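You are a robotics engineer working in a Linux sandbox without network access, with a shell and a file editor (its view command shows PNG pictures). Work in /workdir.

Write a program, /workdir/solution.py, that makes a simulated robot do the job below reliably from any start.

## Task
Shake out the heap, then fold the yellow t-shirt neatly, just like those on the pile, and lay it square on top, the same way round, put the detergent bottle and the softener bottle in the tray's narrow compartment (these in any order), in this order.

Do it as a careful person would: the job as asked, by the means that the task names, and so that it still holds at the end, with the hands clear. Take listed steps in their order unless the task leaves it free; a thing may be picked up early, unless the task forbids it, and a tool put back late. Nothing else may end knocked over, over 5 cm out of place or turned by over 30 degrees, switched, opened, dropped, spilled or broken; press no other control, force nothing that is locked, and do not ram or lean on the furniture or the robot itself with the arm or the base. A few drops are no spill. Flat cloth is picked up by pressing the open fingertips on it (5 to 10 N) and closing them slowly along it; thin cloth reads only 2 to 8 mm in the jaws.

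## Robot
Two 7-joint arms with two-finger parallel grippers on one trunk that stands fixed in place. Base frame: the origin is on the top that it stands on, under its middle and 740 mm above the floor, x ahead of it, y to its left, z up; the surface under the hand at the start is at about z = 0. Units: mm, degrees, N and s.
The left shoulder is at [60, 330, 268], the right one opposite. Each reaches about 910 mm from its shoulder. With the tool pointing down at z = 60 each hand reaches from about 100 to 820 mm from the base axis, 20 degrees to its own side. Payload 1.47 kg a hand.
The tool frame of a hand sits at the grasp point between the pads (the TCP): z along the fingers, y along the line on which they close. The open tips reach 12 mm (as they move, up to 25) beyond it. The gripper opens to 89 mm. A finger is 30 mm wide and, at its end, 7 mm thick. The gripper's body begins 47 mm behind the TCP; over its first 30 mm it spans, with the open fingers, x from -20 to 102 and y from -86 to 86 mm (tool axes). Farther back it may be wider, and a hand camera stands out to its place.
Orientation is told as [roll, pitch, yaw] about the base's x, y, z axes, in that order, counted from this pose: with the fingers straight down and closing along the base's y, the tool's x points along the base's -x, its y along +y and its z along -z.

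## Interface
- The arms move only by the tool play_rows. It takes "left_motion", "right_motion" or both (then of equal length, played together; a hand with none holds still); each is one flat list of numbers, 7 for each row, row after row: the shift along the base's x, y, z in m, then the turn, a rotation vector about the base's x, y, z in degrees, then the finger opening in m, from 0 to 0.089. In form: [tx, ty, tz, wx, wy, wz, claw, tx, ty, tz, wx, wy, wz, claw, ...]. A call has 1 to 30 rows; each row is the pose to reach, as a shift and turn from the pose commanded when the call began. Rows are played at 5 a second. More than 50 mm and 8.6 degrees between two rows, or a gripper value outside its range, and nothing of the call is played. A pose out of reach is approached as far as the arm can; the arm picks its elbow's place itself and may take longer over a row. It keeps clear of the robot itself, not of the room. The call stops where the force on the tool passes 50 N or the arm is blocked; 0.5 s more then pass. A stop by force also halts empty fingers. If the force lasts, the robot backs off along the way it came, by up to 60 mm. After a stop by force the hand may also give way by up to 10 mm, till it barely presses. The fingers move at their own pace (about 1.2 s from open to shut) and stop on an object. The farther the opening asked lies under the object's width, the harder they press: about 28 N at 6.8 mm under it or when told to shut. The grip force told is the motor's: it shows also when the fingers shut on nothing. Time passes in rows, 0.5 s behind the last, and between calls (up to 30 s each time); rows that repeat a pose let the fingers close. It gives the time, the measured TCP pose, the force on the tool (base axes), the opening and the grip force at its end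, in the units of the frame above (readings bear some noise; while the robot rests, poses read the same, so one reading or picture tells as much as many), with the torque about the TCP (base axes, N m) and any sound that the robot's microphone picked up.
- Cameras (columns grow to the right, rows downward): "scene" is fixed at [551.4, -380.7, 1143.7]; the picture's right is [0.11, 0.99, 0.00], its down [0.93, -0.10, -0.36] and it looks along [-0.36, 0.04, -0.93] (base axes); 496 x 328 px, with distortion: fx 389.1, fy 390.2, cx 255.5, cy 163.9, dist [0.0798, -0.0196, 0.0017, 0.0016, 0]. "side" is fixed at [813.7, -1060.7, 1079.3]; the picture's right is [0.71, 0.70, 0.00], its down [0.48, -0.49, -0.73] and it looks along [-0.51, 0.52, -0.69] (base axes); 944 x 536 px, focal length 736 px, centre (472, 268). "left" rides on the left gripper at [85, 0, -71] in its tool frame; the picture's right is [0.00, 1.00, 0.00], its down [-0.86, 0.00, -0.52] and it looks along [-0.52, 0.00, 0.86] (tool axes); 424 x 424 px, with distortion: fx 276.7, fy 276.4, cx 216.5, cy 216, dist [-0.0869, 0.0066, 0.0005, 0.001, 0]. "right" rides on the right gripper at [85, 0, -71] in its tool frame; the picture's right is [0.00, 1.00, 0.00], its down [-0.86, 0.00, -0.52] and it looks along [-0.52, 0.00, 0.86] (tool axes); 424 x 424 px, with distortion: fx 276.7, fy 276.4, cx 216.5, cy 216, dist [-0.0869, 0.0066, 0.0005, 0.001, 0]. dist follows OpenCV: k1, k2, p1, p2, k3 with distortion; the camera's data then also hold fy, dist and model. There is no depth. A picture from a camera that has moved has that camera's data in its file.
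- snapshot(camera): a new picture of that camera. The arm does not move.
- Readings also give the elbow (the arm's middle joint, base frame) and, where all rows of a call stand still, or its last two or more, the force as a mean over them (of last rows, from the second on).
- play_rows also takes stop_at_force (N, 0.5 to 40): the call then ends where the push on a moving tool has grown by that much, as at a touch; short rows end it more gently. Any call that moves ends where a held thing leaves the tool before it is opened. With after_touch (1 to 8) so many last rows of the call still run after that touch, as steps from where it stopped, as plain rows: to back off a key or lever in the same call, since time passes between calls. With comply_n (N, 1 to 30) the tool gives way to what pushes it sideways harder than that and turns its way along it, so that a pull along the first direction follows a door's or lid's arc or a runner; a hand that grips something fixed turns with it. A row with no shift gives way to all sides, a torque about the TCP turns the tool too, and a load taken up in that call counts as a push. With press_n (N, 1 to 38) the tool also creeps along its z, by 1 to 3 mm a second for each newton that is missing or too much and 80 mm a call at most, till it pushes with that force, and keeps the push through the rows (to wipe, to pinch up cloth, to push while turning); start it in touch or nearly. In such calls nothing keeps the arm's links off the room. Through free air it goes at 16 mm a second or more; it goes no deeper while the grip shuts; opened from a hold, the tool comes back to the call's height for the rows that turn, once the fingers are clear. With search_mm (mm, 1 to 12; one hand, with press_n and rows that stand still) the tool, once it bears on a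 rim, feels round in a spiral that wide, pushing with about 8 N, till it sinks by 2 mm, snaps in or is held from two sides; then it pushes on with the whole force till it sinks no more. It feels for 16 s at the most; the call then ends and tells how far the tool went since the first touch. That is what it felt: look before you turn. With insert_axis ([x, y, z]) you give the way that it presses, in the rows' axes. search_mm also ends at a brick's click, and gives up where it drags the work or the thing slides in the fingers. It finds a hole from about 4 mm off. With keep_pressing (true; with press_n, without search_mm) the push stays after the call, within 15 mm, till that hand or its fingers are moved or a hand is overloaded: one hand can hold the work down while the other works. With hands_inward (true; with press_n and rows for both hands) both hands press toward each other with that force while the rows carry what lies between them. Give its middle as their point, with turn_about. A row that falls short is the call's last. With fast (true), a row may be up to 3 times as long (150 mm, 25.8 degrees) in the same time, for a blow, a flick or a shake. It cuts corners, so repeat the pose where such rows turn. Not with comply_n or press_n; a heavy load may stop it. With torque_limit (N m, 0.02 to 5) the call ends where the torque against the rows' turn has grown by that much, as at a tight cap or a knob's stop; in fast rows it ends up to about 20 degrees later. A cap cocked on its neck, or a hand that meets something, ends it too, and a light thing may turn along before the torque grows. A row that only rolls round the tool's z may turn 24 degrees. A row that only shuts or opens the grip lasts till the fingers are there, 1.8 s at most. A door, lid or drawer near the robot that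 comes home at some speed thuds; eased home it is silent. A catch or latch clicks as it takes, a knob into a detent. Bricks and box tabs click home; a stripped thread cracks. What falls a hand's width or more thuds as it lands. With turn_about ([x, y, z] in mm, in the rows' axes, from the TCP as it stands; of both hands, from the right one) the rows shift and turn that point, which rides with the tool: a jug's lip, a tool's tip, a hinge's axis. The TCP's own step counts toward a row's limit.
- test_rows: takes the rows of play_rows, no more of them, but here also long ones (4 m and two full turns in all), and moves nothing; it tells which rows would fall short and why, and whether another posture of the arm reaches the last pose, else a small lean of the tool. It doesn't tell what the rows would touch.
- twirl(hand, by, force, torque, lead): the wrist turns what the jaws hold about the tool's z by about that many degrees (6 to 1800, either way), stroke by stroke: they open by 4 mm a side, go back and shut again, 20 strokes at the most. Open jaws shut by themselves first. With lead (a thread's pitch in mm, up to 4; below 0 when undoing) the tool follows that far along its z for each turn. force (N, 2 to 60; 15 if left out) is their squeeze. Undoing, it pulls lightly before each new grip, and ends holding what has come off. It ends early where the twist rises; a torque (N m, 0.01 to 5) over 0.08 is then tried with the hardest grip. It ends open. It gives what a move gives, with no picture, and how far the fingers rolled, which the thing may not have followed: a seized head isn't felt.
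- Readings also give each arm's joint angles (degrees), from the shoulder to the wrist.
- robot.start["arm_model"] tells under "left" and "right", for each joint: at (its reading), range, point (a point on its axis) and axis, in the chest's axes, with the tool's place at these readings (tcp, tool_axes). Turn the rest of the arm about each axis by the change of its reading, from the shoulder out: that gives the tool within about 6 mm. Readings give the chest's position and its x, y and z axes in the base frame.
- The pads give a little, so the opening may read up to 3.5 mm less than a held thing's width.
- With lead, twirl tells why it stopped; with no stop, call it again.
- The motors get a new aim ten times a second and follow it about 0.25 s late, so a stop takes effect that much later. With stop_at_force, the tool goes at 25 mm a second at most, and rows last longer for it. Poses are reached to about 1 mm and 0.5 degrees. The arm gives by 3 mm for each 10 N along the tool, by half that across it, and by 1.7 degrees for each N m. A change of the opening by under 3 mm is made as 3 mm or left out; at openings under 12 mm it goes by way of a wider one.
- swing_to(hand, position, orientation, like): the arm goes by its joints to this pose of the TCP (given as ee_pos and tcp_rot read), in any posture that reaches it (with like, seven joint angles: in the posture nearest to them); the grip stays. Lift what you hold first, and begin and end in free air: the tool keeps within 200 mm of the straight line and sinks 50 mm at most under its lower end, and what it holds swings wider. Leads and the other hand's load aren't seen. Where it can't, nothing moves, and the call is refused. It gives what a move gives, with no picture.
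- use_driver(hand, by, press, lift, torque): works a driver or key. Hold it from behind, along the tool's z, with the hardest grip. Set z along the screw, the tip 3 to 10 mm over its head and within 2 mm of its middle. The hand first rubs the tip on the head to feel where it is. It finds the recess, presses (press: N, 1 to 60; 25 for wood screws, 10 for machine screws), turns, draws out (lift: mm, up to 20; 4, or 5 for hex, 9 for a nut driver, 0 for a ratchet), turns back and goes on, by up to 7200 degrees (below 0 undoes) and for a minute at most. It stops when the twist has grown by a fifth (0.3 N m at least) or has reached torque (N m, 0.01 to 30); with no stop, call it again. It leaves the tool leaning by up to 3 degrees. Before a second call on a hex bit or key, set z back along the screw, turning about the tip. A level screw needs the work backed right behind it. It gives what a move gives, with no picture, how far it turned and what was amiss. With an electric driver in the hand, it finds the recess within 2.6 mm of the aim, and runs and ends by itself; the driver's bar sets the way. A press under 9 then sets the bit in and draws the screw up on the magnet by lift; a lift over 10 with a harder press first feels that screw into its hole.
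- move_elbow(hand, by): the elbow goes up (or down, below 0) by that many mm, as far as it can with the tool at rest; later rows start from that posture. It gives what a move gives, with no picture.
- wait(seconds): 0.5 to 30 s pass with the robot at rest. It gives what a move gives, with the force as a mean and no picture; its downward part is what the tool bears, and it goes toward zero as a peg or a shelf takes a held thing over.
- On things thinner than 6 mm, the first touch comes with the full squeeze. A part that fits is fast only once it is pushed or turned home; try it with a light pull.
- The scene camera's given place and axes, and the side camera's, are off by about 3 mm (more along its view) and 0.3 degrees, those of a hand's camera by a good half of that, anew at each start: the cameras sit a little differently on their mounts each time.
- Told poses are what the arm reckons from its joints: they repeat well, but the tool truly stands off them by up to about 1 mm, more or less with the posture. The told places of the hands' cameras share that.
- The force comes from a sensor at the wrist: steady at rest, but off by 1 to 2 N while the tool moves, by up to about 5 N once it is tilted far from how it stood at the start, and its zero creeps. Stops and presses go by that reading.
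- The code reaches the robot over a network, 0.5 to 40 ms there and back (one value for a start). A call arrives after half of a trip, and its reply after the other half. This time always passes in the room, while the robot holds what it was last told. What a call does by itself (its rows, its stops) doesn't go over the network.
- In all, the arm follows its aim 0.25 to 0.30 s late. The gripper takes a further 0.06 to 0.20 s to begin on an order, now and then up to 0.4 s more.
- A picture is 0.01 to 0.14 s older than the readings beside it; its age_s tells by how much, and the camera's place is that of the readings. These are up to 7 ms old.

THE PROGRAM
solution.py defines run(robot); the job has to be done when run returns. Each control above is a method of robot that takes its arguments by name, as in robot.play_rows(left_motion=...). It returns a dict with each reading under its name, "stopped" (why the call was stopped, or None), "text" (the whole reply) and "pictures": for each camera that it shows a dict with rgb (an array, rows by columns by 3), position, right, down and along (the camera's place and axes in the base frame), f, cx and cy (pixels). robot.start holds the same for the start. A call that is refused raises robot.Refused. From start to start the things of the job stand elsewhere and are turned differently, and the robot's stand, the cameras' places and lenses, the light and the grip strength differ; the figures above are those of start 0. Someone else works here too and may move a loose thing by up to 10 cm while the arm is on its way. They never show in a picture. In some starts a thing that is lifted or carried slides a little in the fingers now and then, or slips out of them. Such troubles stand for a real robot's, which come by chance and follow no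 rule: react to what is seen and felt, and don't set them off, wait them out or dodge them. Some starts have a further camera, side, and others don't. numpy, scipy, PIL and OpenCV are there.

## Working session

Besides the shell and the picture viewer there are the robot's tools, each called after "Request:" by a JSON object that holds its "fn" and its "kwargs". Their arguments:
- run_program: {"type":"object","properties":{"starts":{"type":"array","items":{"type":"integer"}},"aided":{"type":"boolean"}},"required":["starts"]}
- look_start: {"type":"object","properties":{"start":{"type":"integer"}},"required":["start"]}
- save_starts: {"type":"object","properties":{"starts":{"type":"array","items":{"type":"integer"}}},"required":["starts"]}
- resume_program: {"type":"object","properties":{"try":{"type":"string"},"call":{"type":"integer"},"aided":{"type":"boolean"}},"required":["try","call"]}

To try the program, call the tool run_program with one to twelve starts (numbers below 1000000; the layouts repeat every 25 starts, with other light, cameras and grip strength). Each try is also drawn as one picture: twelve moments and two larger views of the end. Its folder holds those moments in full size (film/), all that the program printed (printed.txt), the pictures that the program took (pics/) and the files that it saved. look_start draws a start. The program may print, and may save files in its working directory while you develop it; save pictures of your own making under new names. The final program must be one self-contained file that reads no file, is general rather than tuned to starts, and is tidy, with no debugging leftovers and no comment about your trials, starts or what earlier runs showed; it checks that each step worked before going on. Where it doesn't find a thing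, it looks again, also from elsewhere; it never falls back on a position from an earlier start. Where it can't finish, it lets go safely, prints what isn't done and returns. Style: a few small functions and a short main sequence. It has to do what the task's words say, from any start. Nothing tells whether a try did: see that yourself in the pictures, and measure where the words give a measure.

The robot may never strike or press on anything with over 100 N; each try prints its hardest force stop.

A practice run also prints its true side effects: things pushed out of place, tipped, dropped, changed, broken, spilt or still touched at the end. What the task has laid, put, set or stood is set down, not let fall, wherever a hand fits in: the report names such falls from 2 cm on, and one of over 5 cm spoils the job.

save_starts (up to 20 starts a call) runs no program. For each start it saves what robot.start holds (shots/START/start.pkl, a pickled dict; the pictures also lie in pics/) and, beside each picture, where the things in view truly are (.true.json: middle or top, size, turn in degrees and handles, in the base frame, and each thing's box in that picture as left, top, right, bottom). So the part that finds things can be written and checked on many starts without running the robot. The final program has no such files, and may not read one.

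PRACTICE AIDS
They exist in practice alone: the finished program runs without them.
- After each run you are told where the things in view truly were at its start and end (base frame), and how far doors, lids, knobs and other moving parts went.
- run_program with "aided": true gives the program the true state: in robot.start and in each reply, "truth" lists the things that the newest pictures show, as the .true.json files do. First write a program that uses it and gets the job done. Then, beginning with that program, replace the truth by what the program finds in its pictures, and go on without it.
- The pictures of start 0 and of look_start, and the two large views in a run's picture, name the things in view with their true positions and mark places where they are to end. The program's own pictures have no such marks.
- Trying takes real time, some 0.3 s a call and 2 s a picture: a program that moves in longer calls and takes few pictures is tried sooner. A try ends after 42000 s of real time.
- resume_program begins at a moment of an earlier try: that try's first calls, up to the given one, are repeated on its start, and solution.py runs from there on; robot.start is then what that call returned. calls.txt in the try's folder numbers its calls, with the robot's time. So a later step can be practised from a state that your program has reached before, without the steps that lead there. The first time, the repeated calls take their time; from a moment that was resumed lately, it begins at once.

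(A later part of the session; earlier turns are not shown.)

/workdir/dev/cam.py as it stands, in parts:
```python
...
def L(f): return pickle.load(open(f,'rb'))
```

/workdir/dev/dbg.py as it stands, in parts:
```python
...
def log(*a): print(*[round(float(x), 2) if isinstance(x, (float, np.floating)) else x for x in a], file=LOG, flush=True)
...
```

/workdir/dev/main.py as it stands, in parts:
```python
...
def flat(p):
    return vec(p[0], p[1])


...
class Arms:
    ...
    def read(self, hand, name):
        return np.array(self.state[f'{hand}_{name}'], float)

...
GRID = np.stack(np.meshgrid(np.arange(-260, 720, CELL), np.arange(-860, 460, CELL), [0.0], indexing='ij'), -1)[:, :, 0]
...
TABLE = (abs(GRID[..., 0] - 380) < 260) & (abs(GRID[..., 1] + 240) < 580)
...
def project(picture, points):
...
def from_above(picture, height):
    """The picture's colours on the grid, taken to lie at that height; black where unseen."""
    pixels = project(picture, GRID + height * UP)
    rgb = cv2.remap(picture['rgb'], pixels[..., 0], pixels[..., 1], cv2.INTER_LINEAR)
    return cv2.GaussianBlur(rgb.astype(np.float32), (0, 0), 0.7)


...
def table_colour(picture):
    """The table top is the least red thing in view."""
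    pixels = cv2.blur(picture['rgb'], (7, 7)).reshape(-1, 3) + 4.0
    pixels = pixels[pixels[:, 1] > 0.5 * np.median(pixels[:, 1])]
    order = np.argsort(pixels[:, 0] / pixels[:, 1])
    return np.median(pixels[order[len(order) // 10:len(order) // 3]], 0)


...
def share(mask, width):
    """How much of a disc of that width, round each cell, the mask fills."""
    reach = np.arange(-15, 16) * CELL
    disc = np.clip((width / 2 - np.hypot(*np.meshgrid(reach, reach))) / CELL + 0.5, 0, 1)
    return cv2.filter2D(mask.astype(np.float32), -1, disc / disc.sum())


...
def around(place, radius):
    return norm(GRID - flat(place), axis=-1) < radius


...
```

Request:
{"fn": "run_program", "kwargs": {"starts": [62,63,64,65,66,67,68,69,70,71,72,73], "aided": true}}

```text
start 62: the program ran to its end; ended at 145 s after 93 calls; force stops 0; side effects: none; picture: runs/012_start62/film.png
truly, at the start (base frame, mm): yellow t-shirt middle [67.0, -582.0, 32.0], its own corners (two of the hem, then the upper outer ends) [[146.0, -591.0, 1.0], [73.0, -586.0, 1.0], [36.0, -476.0, 1.0], [108.0, -667.0, 1.0]], the middle of its top edge [-11.0, -544.0, 5.0], 21% lying open; detergent bottle middle [547.0, -660.0, 64.0], turned 115.0 degrees; tray's narrow compartment top [318.0, 131.0, 4.0], turned 89.0 degrees; softener bottle middle [439.0, -646.0, 64.0], turned 105.0 degrees; folded yellow t-shirt middle [489.0, 130.0, 35.0], turned 89.0 degrees; folded yellow t-shirt middle [483.0, 130.0, 14.0], turned 88.0 degrees; brown offer tray middle [446.0, 129.0, 8.0], turned 89.0 degrees
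truly, at the end (base frame, mm): yellow t-shirt middle [67.0, -582.0, 32.0], its own corners (two of the hem, then the upper outer ends) [[146.0, -591.0, 1.0], [73.0, -586.0, 1.0], [36.0, -476.0, 1.0], [108.0, -667.0, 1.0]], the middle of its top edge [-11.0, -544.0, 5.0], 21% lying open; detergent bottle middle [312.0, 154.0, 68.0], turned -148.0 degrees; tray's narrow compartment top [318.0, 131.0, 4.0], turned 89.0 degrees; softener bottle middle [439.0, -646.0, 64.0], turned 105.0 degrees; folded yellow t-shirt middle [489.0, 130.0, 35.0], turned 89.0 degrees; folded yellow t-shirt middle [483.0, 130.0, 14.0], turned 88.0 degrees; brown offer tray middle [446.0, 129.0, 8.0], turned 89.0 degrees
Going for a bottle again: it does not stand in the tray
Going for a bottle again: it is no longer where it was
Going for a bottle again: it is no longer where it was
Going for a bottle again: it is no longer where it was
Going for a bottle again: it is no longer where it was
Going for a bottle again: it is no longer where it was
Going for a bottle again: it is no longer where it was
Going for a bottle again: it is no longer where it was
Going for a bottle again: it does not stand in the tray
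Going for a bottle again: it is no longer where it was
Not done: the softener bottle and the detergent bottle could not be put in the tray

start 63: the program ran to its end; ended at 62 s after 35 calls; force stops 0; side effects: none; picture: runs/012_start63/film.png
truly, at the start (base frame, mm): yellow t-shirt middle [64.0, -555.0, 32.0], its own corners (two of the hem, then the upper outer ends) [[143.0, -554.0, 1.0], [70.0, -559.0, 1.0], [19.0, -454.0, 1.0], [115.0, -635.0, 1.0]], the middle of its top edge [-19.0, -528.0, 5.0], 21% lying open; detergent bottle middle [519.0, -629.0, 64.0], turned 78.0 degrees; tray's narrow compartment top [292.0, 148.0, 4.0], turned 90.0 degrees; softener bottle middle [437.0, -654.0, 64.0], turned 102.0 degrees; folded yellow t-shirt middle [463.0, 150.0, 35.0], turned 91.0 degrees; brown offer tray middle [420.0, 148.0, 8.0], turned 90.0 degrees; folded yellow t-shirt middle [456.0, 149.0, 14.0], turned 90.0 degrees
truly, at the end (base frame, mm): yellow t-shirt middle [64.0, -555.0, 32.0], its own corners (two of the hem, then the upper outer ends) [[143.0, -554.0, 1.0], [70.0, -559.0, 1.0], [19.0, -454.0, 1.0], [115.0, -635.0, 1.0]], the middle of its top edge [-19.0, -528.0, 5.0], 21% lying open; detergent bottle middle [288.0, 176.0, 68.0], turned 152.0 degrees; tray's narrow compartment top [292.0, 148.0, 4.0], turned 90.0 degrees; softener bottle middle [288.0, 84.0, 68.0], turned -80.0 degrees; folded yellow t-shirt middle [463.0, 150.0, 35.0], turned 91.0 degrees; folded yellow t-shirt middle [456.0, 149.0, 14.0], turned 90.0 degrees; brown offer tray middle [420.0, 148.0, 8.0], turned 90.0 degrees

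start 64: the program ran to its end; ended at 104 s after 57 calls; force stops 0; side effects: none; picture: runs/012_start64/film.png
truly, at the start (base frame, mm): yellow t-shirt middle [50.0, -668.0, 32.0], its own corners (two of the hem, then the upper outer ends) [[129.0, -660.0, 1.0], [57.0, -671.0, 1.0], [-3.0, -570.0, 1.0], [108.0, -742.0, 1.0]], the middle of its top edge [-34.0, -647.0, 5.0], 21% lying open; detergent bottle middle [514.0, -625.0, 64.0], turned 119.0 degrees; tray's narrow compartment top [292.0, 181.0, 4.0], turned 81.0 degrees; softener bottle middle [374.0, -626.0, 64.0], turned 81.0 degrees; folded yellow t-shirt middle [461.0, 156.0, 35.0], turned 81.0 degrees; folded yellow t-shirt middle [455.0, 163.0, 14.0], turned 80.0 degrees; brown offer tray middle [419.0, 161.0, 8.0], turned 81.0 degrees
truly, at the end (base frame, mm): yellow t-shirt middle [50.0, -668.0, 32.0], its own corners (two of the hem, then the upper outer ends) [[129.0, -660.0, 1.0], [57.0, -671.0, 1.0], [-3.0, -570.0, 1.0], [108.0, -742.0, 1.0]], the middle of its top edge [-34.0, -647.0, 5.0], 21% lying open; detergent bottle middle [297.0, 207.0, 68.0], turned 110.0 degrees; tray's narrow compartment top [292.0, 181.0, 4.0], turned 81.0 degrees; softener bottle middle [282.0, 118.0, 68.0], turned -108.0 degrees; folded yellow t-shirt middle [461.0, 156.0, 35.0], turned 81.0 degrees; folded yellow t-shirt middle [455.0, 163.0, 14.0], turned 80.0 degrees; brown offer tray middle [419.0, 161.0, 8.0], turned 81.0 degrees
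Going for a bottle again: stopped in row 1 (right hand): the held thing left the tool; the commanded pose is now the measured one
Going for a bottle again: stopped in row 30 (right hand): the held thing left the tool; the commanded pose is now the measured one

start 65: the program ran to its end; ended at 109 s after 60 calls; force stops 0; side effects: none; picture: runs/012_start65/film.png
truly, at the start (base frame, mm): yellow t-shirt middle [-14.0, -550.0, 32.0], its own corners (two of the hem, then the upper outer ends) [[65.0, -556.0, 1.0], [-8.0, -554.0, 1.0], [-49.0, -445.0, 1.0], [29.0, -634.0, 1.0]], the middle of its top edge [-94.0, -515.0, 5.0], 20% lying open; detergent bottle middle [428.0, -649.0, 64.0], turned 116.0 degrees; tray's narrow compartment top [201.0, 198.0, 4.0], turned 83.0 degrees; softener bottle middle [313.0, -628.0, 64.0], turned 65.0 degrees; folded yellow t-shirt middle [372.0, 178.0, 35.0], turned 83.0 degrees; folded yellow t-shirt middle [366.0, 183.0, 14.0], turned 82.0 degrees; brown offer tray middle [329.0, 182.0, 8.0], turned 83.0 degrees
truly, at the end (base frame, mm): yellow t-shirt middle [-14.0, -550.0, 32.0], its own corners (two of the hem, then the upper outer ends) [[65.0, -556.0, 1.0], [-8.0, -554.0, 1.0], [-49.0, -445.0, 1.0], [29.0, -634.0, 1.0]], the middle of its top edge [-94.0, -515.0, 5.0], 20% lying open; detergent bottle middle [201.0, 221.0, 68.0], turned -142.0 degrees; tray's narrow compartment top [201.0, 198.0, 4.0], turned 83.0 degrees; softener bottle middle [190.0, 131.0, 68.0], turned 57.0 degrees; folded yellow t-shirt middle [372.0, 178.0, 35.0], turned 83.0 degrees; folded yellow t-shirt middle [366.0, 183.0, 14.0], turned 82.0 degrees; brown offer tray middle [329.0, 182.0, 8.0],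 turned 83.0 degrees
Going for a bottle again: stopped in row 27 (right hand): the held thing left the tool; the commanded pose is now the measured one
Going for a bottle again: stopped in row 27 (right hand): the held thing left the tool; the commanded pose is now the measured one

start 66: the program ran to its end; ended at 66 s after 35 calls; force stops 0; side effects: none; picture: runs/012_start66/film.png
truly, at the start (base frame, mm): yellow t-shirt middle [104.0, -542.0, 32.0], its own corners (two of the hem, then the upper outer ends) [[182.0, -560.0, 1.0], [110.0, -547.0, 1.0], [85.0, -433.0, 1.0], [135.0, -632.0, 1.0]], the middle of its top edge [30.0, -496.0, 5.0], 20% lying open; detergent bottle middle [473.0, -647.0, 64.0], turned 81.0 degrees; tray's narrow compartment top [300.0, 199.0, 4.0], turned 78.0 degrees; softener bottle middle [394.0, -626.0, 64.0], turned 97.0 degrees; folded yellow t-shirt middle [468.0, 166.0, 35.0], turned 79.0 degrees; folded yellow t-shirt middle [462.0, 172.0, 14.0], turned 78.0 degrees; brown offer tray middle [425.0, 173.0, 8.0], turned 78.0 degrees
truly, at the end (base frame, mm): yellow t-shirt middle [104.0, -542.0, 32.0], its own corners (two of the hem, then the upper outer ends) [[182.0, -560.0, 1.0], [110.0, -547.0, 1.0], [85.0, -433.0, 1.0], [135.0, -632.0, 1.0]], the middle of its top edge [30.0, -496.0, 5.0], 20% lying open; detergent bottle middle [304.0, 224.0, 68.0], turned 175.0 degrees; tray's narrow compartment top [300.0, 199.0, 4.0], turned 78.0 degrees; softener bottle middle [286.0, 137.0, 68.0], turned -95.0 degrees; folded yellow t-shirt middle [468.0, 166.0, 35.0], turned 79.0 degrees; folded yellow t-shirt middle [462.0, 172.0, 14.0], turned 78.0 degrees; brown offer tray middle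 [425.0, 173.0, 8.0], turned 78.0 degrees

start 67: the program ran to its end; ended at 82 s after 46 calls; force stops 0; side effects: none; picture: runs/012_start67/film.png
truly, at the start (base frame, mm): yellow t-shirt middle [-13.0, -577.0, 32.0], its own corners (two of the hem, then the upper outer ends) [[64.0, -558.0, 1.0], [-6.0, -579.0, 1.0], [-80.0, -489.0, 1.0], [55.0, -642.0, 1.0]], the middle of its top edge [-100.0, -570.0, 5.0], 20% lying open; detergent bottle middle [419.0, -639.0, 64.0], turned 86.0 degrees; tray's narrow compartment top [197.0, 158.0, 4.0], turned 80.0 degrees; softener bottle middle [310.0, -633.0, 64.0], turned 92.0 degrees; folded yellow t-shirt middle [367.0, 130.0, 35.0], turned 81.0 degrees; folded yellow t-shirt middle [361.0, 137.0, 14.0], turned 80.0 degrees; brown offer tray middle [324.0, 136.0, 8.0], turned 80.0 degrees
truly, at the end (base frame, mm): yellow t-shirt middle [-13.0, -577.0, 32.0], its own corners (two of the hem, then the upper outer ends) [[64.0, -558.0, 1.0], [-6.0, -579.0, 1.0], [-80.0, -489.0, 1.0], [55.0, -642.0, 1.0]], the middle of its top edge [-100.0, -570.0, 5.0], 20% lying open; detergent bottle middle [201.0, 188.0, 68.0], turned 170.0 degrees; tray's narrow compartment top [197.0, 158.0, 4.0], turned 80.0 degrees; softener bottle middle [185.0, 97.0, 68.0], turned -80.0 degrees; folded yellow t-shirt middle [367.0, 130.0, 35.0], turned 81.0 degrees; folded yellow t-shirt middle [361.0, 137.0, 14.0], turned 80.0 degrees; brown offer tray middle [324.0, 136.0, 8.0], turned 80.0 degrees
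Going for a bottle again: stopped in row 6 (right hand): the held thing left the tool; the commanded pose is now the measured one

start 68: the program ran to its end; ended at 73 s after 36 calls; force stops 0; side effects: none; picture: runs/012_start68/film.png
truly, at the start (base frame, mm): yellow t-shirt middle [-50.0, -646.0, 32.0], its own corners (two of the hem, then the upper outer ends) [[30.0, -647.0, 1.0], [-43.0, -650.0, 1.0], [-92.0, -544.0, 1.0], [-1.0, -727.0, 1.0]], the middle of its top edge [-132.0, -617.0, 5.0], 21% lying open; detergent bottle middle [415.0, -653.0, 64.0], turned 84.0 degrees; tray's narrow compartment top [211.0, 171.0, 4.0], turned 88.0 degrees; softener bottle middle [261.0, -629.0, 64.0], turned 76.0 degrees; folded yellow t-shirt middle [383.0, 166.0, 35.0], turned 88.0 degrees; folded yellow t-shirt middle [376.0, 167.0, 14.0], turned 87.0 degrees; brown offer tray middle [340.0, 166.0, 8.0], turned 88.0 degrees
truly, at the end (base frame, mm): yellow t-shirt middle [-50.0, -646.0, 32.0], its own corners (two of the hem, then the upper outer ends) [[30.0, -647.0, 1.0], [-43.0, -650.0, 1.0], [-92.0, -544.0, 1.0], [-1.0, -727.0, 1.0]], the middle of its top edge [-132.0, -617.0, 5.0], 21% lying open; detergent bottle middle [211.0, 199.0, 68.0], turned -98.0 degrees; tray's narrow compartment top [211.0, 171.0, 4.0], turned 88.0 degrees; softener bottle middle [206.0, 108.0, 68.0], turned -106.0 degrees; folded yellow t-shirt middle [383.0, 166.0, 35.0], turned 88.0 degrees; folded yellow t-shirt middle [376.0, 167.0, 14.0], turned 87.0 degrees; brown offer tray middle [340.0, 166.0, 8.0], turned 88.0 degrees

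start 69: the program ran to its end; ended at 68 s after 36 calls; force stops 0; side effects: none; picture: runs/012_start69/film.png
truly, at the start (base frame, mm): yellow t-shirt middle [48.0, -555.0, 32.0], its own corners (two of the hem, then the upper outer ends) [[124.0, -579.0, 1.0], [53.0, -560.0, 1.0], [36.0, -445.0, 1.0], [72.0, -646.0, 1.0]], the middle of its top edge [-23.0, -503.0, 5.0], 21% lying open; detergent bottle middle [524.0, -643.0, 64.0], turned 89.0 degrees; tray's narrow compartment top [292.0, 212.0, 4.0], turned 78.0 degrees; softener bottle middle [397.0, -650.0, 64.0], turned 87.0 degrees; folded yellow t-shirt middle [460.0, 177.0, 35.0], turned 78.0 degrees; folded yellow t-shirt middle [455.0, 183.0, 14.0], turned 77.0 degrees; brown offer tray middle [418.0, 185.0, 8.0], turned 78.0 degrees
truly, at the end (base frame, mm): yellow t-shirt middle [48.0, -555.0, 32.0], its own corners (two of the hem, then the upper outer ends) [[124.0, -579.0, 1.0], [53.0, -560.0, 1.0], [36.0, -445.0, 1.0], [72.0, -646.0, 1.0]], the middle of its top edge [-23.0, -503.0, 5.0], 21% lying open; detergent bottle middle [296.0, 244.0, 68.0], turned 162.0 degrees; tray's narrow compartment top [292.0, 212.0, 4.0], turned 78.0 degrees; softener bottle middle [277.0, 153.0, 68.0], turned -108.0 degrees; folded yellow t-shirt middle [460.0, 178.0, 35.0], turned 78.0 degrees; folded yellow t-shirt middle [455.0, 183.0, 14.0], turned 77.0 degrees; brown offer tray middle [418.0, 185.0, 8.0], turned 78.0 degrees

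start 70: the program ran to its end; ended at 64 s after 35 calls; force stops 0; side effects: none; picture: runs/012_start70/film.png
truly, at the start (base frame, mm): yellow t-shirt middle [121.0, -663.0, 32.0], its own corners (two of the hem, then the upper outer ends) [[201.0, -655.0, 1.0], [128.0, -667.0, 1.0], [67.0, -567.0, 1.0], [180.0, -738.0, 1.0]], the middle of its top edge [36.0, -645.0, 5.0], 21% lying open; detergent bottle middle [483.0, -664.0, 64.0], turned 78.0 degrees; tray's narrow compartment top [293.0, 148.0, 4.0], turned 101.0 degrees; softener bottle middle [369.0, -638.0, 64.0], turned 101.0 degrees; folded yellow t-shirt middle [461.0, 183.0, 35.0], turned 101.0 degrees; brown offer tray middle [419.0, 173.0, 8.0], turned 101.0 degrees; folded yellow t-shirt middle [453.0, 175.0, 14.0], turned 100.0 degrees
truly, at the end (base frame, mm): yellow t-shirt middle [121.0, -663.0, 32.0], its own corners (two of the hem, then the upper outer ends) [[201.0, -655.0, 1.0], [128.0, -667.0, 1.0], [67.0, -567.0, 1.0], [180.0, -738.0, 1.0]], the middle of its top edge [36.0, -645.0, 5.0], 21% lying open; detergent bottle middle [285.0, 180.0, 68.0], turned -168.0 degrees; tray's narrow compartment top [293.0, 148.0, 4.0], turned 101.0 degrees; softener bottle middle [302.0, 88.0, 68.0], turned -69.0 degrees; folded yellow t-shirt middle [461.0, 183.0, 35.0], turned 101.0 degrees; folded yellow t-shirt middle [453.0, 175.0, 14.0], turned 100.0 degrees; brown offer tray middle [419.0, 173.0, 8.0], turned 101.0 degrees

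start 71: the program ran to its end; ended at 120 s after 78 calls; force stops 0; side effects: none; picture: runs/012_start71/film.png
truly, at the start (base frame, mm): yellow t-shirt middle [1.0, -673.0, 32.0], its own corners (two of the hem, then the upper outer ends) [[79.0, -657.0, 1.0], [9.0, -675.0, 1.0], [-62.0, -582.0, 1.0], [67.0, -741.0, 1.0]], the middle of its top edge [-85.0, -662.0, 5.0], 21% lying open; detergent bottle middle [390.0, -649.0, 64.0], turned 88.0 degrees; tray's narrow compartment top [203.0, 187.0, 4.0], turned 84.0 degrees; softener bottle middle [320.0, -646.0, 64.0], turned 97.0 degrees; folded yellow t-shirt middle [374.0, 171.0, 35.0], turned 85.0 degrees; folded yellow t-shirt middle [368.0, 176.0, 14.0], turned 84.0 degrees; brown offer tray middle [331.0, 174.0, 8.0], turned 84.0 degrees
truly, at the end (base frame, mm): yellow t-shirt middle [1.0, -673.0, 32.0], its own corners (two of the hem, then the upper outer ends) [[79.0, -657.0, 1.0], [9.0, -675.0, 1.0], [-62.0, -582.0, 1.0], [67.0, -741.0, 1.0]], the middle of its top edge [-85.0, -662.0, 5.0], 21% lying open; detergent bottle middle [200.0, 214.0, 68.0], turned 175.0 degrees; tray's narrow compartment top [203.0, 187.0, 4.0], turned 84.0 degrees; softener bottle middle [320.0, -646.0, 64.0], turned 97.0 degrees; folded yellow t-shirt middle [374.0, 171.0, 35.0], turned 85.0 degrees; folded yellow t-shirt middle [368.0, 176.0, 14.0], turned 84.0 degrees; brown offer tray middle [331.0, 174.0, 8.0], turned 84.0 degrees
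Going for a bottle again: it does not stand in the tray
Going for a bottle again: it is no longer where it was
Going for a bottle again: it is no longer where it was
Going for a bottle again: it is no longer where it was
Going for a bottle again: it is no longer where it was
Going for a bottle again: it is no longer where it was
Going for a bottle again: it is no longer where it was
Going for a bottle again: it is no longer where it was
Going for a bottle again: it is no longer where it was
Going for a bottle again: it is no longer where it was
Not done: the softener bottle and the detergent bottle could not be put in the tray

start 72: the program ran to its end; ended at 69 s after 35 calls; force stops 0; side effects: none; picture: runs/012_start72/film.png
truly, at the start (base frame, mm): yellow t-shirt middle [-52.0, -649.0, 32.0], its own corners (two of the hem, then the upper outer ends) [[27.0, -654.0, 1.0], [-46.0, -653.0, 1.0], [-90.0, -545.0, 1.0], [-7.0, -732.0, 1.0]], the middle of its top edge [-133.0, -616.0, 5.0], 21% lying open; detergent bottle middle [411.0, -640.0, 64.0], turned 117.0 degrees; tray's narrow compartment top [208.0, 163.0, 4.0], turned 87.0 degrees; softener bottle middle [291.0, -636.0, 64.0], turned 87.0 degrees; folded yellow t-shirt middle [380.0, 155.0, 35.0], turned 87.0 degrees; folded yellow t-shirt middle [373.0, 157.0, 14.0], turned 86.0 degrees; brown offer tray middle [337.0, 156.0, 8.0], turned 87.0 degrees
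truly, at the end (base frame, mm): yellow t-shirt middle [-52.0, -649.0, 32.0], its own corners (two of the hem, then the upper outer ends) [[27.0, -654.0, 1.0], [-46.0, -653.0, 1.0], [-90.0, -545.0, 1.0], [-7.0, -732.0, 1.0]], the middle of its top edge [-133.0, -616.0, 5.0], 21% lying open; detergent bottle middle [208.0, 190.0, 68.0], turned -153.0 degrees; tray's narrow compartment top [208.0, 163.0, 4.0], turned 87.0 degrees; softener bottle middle [205.0, 99.0, 68.0], turned -95.0 degrees; folded yellow t-shirt middle [380.0, 155.0, 35.0], turned 87.0 degrees; folded yellow t-shirt middle [373.0, 157.0, 14.0], turned 86.0 degrees; brown offer tray middle [337.0, 156.0, 8.0], turned 87.0 degrees

start 73: the program ran to its end; ended at 71 s after 37 calls; force stops 0; side effects: none; picture: runs/012_start73/film.png
truly, at the start (base frame, mm): yellow t-shirt middle [39.0, -615.0, 32.0], its own corners (two of the hem, then the upper outer ends) [[116.0, -593.0, 1.0], [46.0, -617.0, 1.0], [-31.0, -529.0, 1.0], [110.0, -678.0, 1.0]], the middle of its top edge [-48.0, -611.0, 5.0], 20% lying open; detergent bottle middle [529.0, -633.0, 64.0], turned 86.0 degrees; tray's narrow compartment top [309.0, 134.0, 4.0], turned 86.0 degrees; softener bottle middle [369.0, -632.0, 64.0], turned 106.0 degrees; folded yellow t-shirt middle [481.0, 125.0, 35.0], turned 87.0 degrees; folded yellow t-shirt middle [474.0, 127.0, 14.0], turned 86.0 degrees; brown offer tray middle [437.0, 126.0, 8.0], turned 86.0 degrees
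truly, at the end (base frame, mm): yellow t-shirt middle [39.0, -615.0, 32.0], its own corners (two of the hem, then the upper outer ends) [[116.0, -593.0, 1.0], [46.0, -617.0, 1.0], [-31.0, -529.0, 1.0], [110.0, -678.0, 1.0]], the middle of its top edge [-48.0, -611.0, 5.0], 20% lying open; detergent bottle middle [310.0, 162.0, 68.0], turned -99.0 degrees; tray's narrow compartment top [309.0, 134.0, 4.0], turned 86.0 degrees; softener bottle middle [305.0, 70.0, 68.0], turned -76.0 degrees; folded yellow t-shirt middle [481.0, 125.0, 35.0], turned 87.0 degrees; folded yellow t-shirt middle [474.0, 127.0, 14.0], turned 86.0 degrees; brown offer tray middle [437.0, 126.0, 8.0], turned 86.0 degrees
```

```bash
cd /workdir/runs; grep -H "^MOVED" 012_start{62,71}/log.txt | head; for s in 62 71; do grep "^standing\|^PIC put\|^PIC near" 012_start$s/log.txt | head -14; done; python3 ../dev/mont.py 4 380 012_start{62,71}/{put,near2}.pkl
```

```text
012_start62/log.txt:MOVED detergent bottle [ 547. -660.   64.] [ 300. -101.  100.] 0
012_start62/log.txt:MOVED detergent bottle [ 300. -101.  100.] [313. 158.  68.] 0
012_start62/log.txt:MOVED detergent bottle [313. 158.  68.] [ 307. -105.  103.] 0
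012_start62/log.txt:MOVED detergent bottle [ 307. -105.  103.] [312. 154.  68.] 0
012_start71/log.txt:MOVED detergent bottle [ 390. -649.   64.] [ 301. -103.   98.] 0
012_start71/log.txt:MOVED detergent bottle [ 301. -103.   98.] [200. 214.  68.] 0
standing softener bottle 0.97 [ 440. -645.    0.]
standing detergent bottle 0.92 [ 548. -660.    0.]
PIC near call 4
standing detergent bottle 0.92 [ 547. -660.    0.]
PIC put call 15
standing detergent bottle 0.56 [308. 162.   0.]
standing softener bottle 0.97 [ 440. -645.    0.]
standing detergent bottle 0.06 [ 141.3 -632.7    0. ]
standing detergent bottle 0.93 [310. 159.   0.]
PIC near2 call 21
standing detergent bottle 0.55 [307.3 162.7   0. ]
standing softener bottle 0.96 [ 440. -645.    0.]
standing detergent bottle 0.05 [ 144. -633.    0.]
standing detergent bottle 0.94 [311. 158.   0.]
standing softener bottle 0.99 [ 323. -643.    0.]
standing detergent bottle 0.88 [ 390. -647.    0.]
PIC near call 4
standing detergent bottle 0.88 [ 392. -648.    0.]
PIC put call 15
standing detergent bottle 0.55 [195. 220.   0.]
standing softener bottle 1.0 [ 323.6 -642.8    0. ]
standing detergent bottle 0.01 [ 122. -704.    0.]
standing detergent bottle 0.96 [197. 216.   0.]
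PIC near2 call 21
standing detergent bottle 0.33 [193.2 224.8   0. ]
standing softener bottle 0.99 [ 322. -643.    0.]
standing detergent bottle 0.04 [ 122. -704.    0.]
standing detergent bottle 0.94 [197.3 215.3   0. ]
```

View /workdir/dev/v.png

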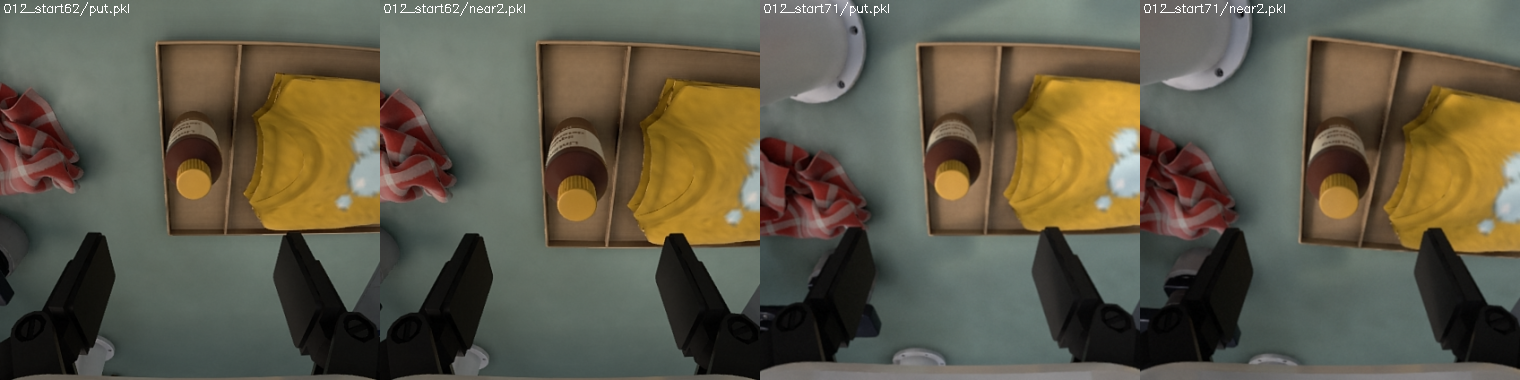

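```bash
cd /workdir/dev; cat > bw.py <<'E'
import sys,glob,re,collections
from cam import *
g={'log':lambda *a:0}; exec(open('main.py').read(),g); globals().update({k:v for k,v in g.items() if k not in('project',)})
np.set_printoptions(precision=2,suppress=True,linewidth=220)
def feats(p,h):
    r,g_,b=np.moveaxis(np.log((from_above(p,h)+4)/table_colour(p)),-1,0); return r-g_,b-g_,g_
def sh(m,w): return share(m,w)
V={}
for nm,(rb,bb,gb) in {'a':(.3,-9,-.9),'b':(.42,-.5,-.8),'c':(.5,-.5,-.7)}.items():
  for ring in (0,1):
    V[nm,ring]=(rb,bb,gb,ring)
R=collections.defaultdict(list); W=np.s_[170:460]
for f in sorted(glob.glob('/workdir/runs/01[0-9]_start*/*.pkl')):
    kind=re.sub(r'\d','',f.split('/')[-1][:-4])
    if kind not in('bottles','near','put','final','far') or re.search(r'[4-9]\.pkl|\d\d\.pkl',f) and '010_' not in f: continue
    p,tr=L(f); T={t['name']:t for t in tr}; n='detergent bottle'
    A,B=[[x[W] for x in feats(p,h)] for h in (127,88)]
    org=lambda F:(F[0]>.22)&(F[1]<-.22)&(F[2]>-.9)
    capt=sh(org(A),25); rng=4*(1-sh((A[1]<-.5)&(A[2]>-.9),60))-1
    near=np.zeros(capt.shape,bool)
    if n in T: c=flat(T[n]['centre']); near=around(c,30)[W]
    for k,(rb,bb,gb,ring) in V.items():
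        br=(B[0]>rb)&(B[1]<.1)&(B[1]>bb)&(B[2]<=gb)
        s=np.prod(np.clip([capt,sh(br|org(B),48),sh(br,48)/.4]+[rng]*ring,0,1),0)*TABLE[W]
        R[k,'false'].append(((s*~near).max(),f[14:]))
        if n in T and T[n]['centre'][2]<70:
            uv=project(p,c+[0,0,110])
            if 30<uv[0]<394 and 30<uv[1]<(250 if abs(uv[0]-212)>100 else 380):
                s=s*near; R[k,'true'].append((s.max(),f[14:],norm(GRID[W][s>=.99*s.max()].mean(0)-c)))
for k,v in R.items():
    v.sort(reverse=k[1]=='false'); print(k,len(v),[(round(float(x[0]),2),x[1][:-4].replace('_start',':')) for x in v[:4]],'median %.2f'%v[len(v)//2][0], k[1]=='true' and np.percentile([x[2] for x in v],[50,95]))
E
time python3 bw.py
```

```text
(('a', 0), 'false') 271 [(1.0, '011:57/final'), (1.0, '011:56/put2'), (1.0, '011:50/bottles3'), (1.0, '011:61/put')] median 0.15 False
(('a', 0), 'true') 211 [(0.45, '011:51/final'), (0.57, '011:50/final'), (0.67, '012:68/put2'), (0.68, '011:50/put2')] median 0.90 [2.24 6.32]
(('a', 1), 'false') 271 [(0.99, '011:60/put2'), (0.98, '011:57/final'), (0.97, '011:56/put2'), (0.92, '011:52/put')] median 0.08 False
(('a', 1), 'true') 211 [(0.45, '011:51/final'), (0.57, '011:50/final'), (0.67, '012:68/put2'), (0.68, '011:50/put2')] median 0.90 [2.24 6.32]
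(('b', 0), 'false') 271 [(0.85, '011:56/put2'), (0.8, '011:54/put'), (0.79, '011:59/put'), (0.72, '011:60/put')] median 0.01 False
(('b', 0), 'true') 211 [(0.4, '011:51/final'), (0.41, '011:50/final'), (0.57, '012:68/put2'), (0.66, '011:56/final')] median 0.84 [2.24 5.72]
(('b', 1), 'false') 271 [(0.82, '011:56/put2'), (0.8, '011:54/put'), (0.68, '011:59/put'), (0.64, '011:60/put2')] median 0.01 False
(('b', 1), 'true') 211 [(0.4, '011:51/final'), (0.41, '011:50/final'), (0.57, '012:68/put2'), (0.66, '011:56/final')] median 0.84 [2.24 5.72]
(('c', 0), 'false') 271 [(0.43, '012:71/near3'), (0.43, '012:71/near2'), (0.39, '012:66/put'), (0.39, '012:62/near2')] median 0.01 False
(('c', 0), 'true') 211 [(0.38, '011:51/final'), (0.38, '011:50/final'), (0.48, '010:31/near00'), (0.51, '010:31/far0')] median 0.77 [2.24 6.04]
(('c', 1), 'false') 271 [(0.43, '012:71/near3'), (0.42, '012:71/near2'), (0.39, '012:66/put'), (0.39, '012:62/near2')] median 0.01 False
(('c', 1), 'true') 211 [(0.38, '011:51/final'), (0.38, '011:50/final'), (0.48, '010:31/near00'), (0.51, '010:31/far0')] median 0.77 [2.24 6.04]
real	0m53.445s
user	0m51.134s
sys	0m2.852s
```

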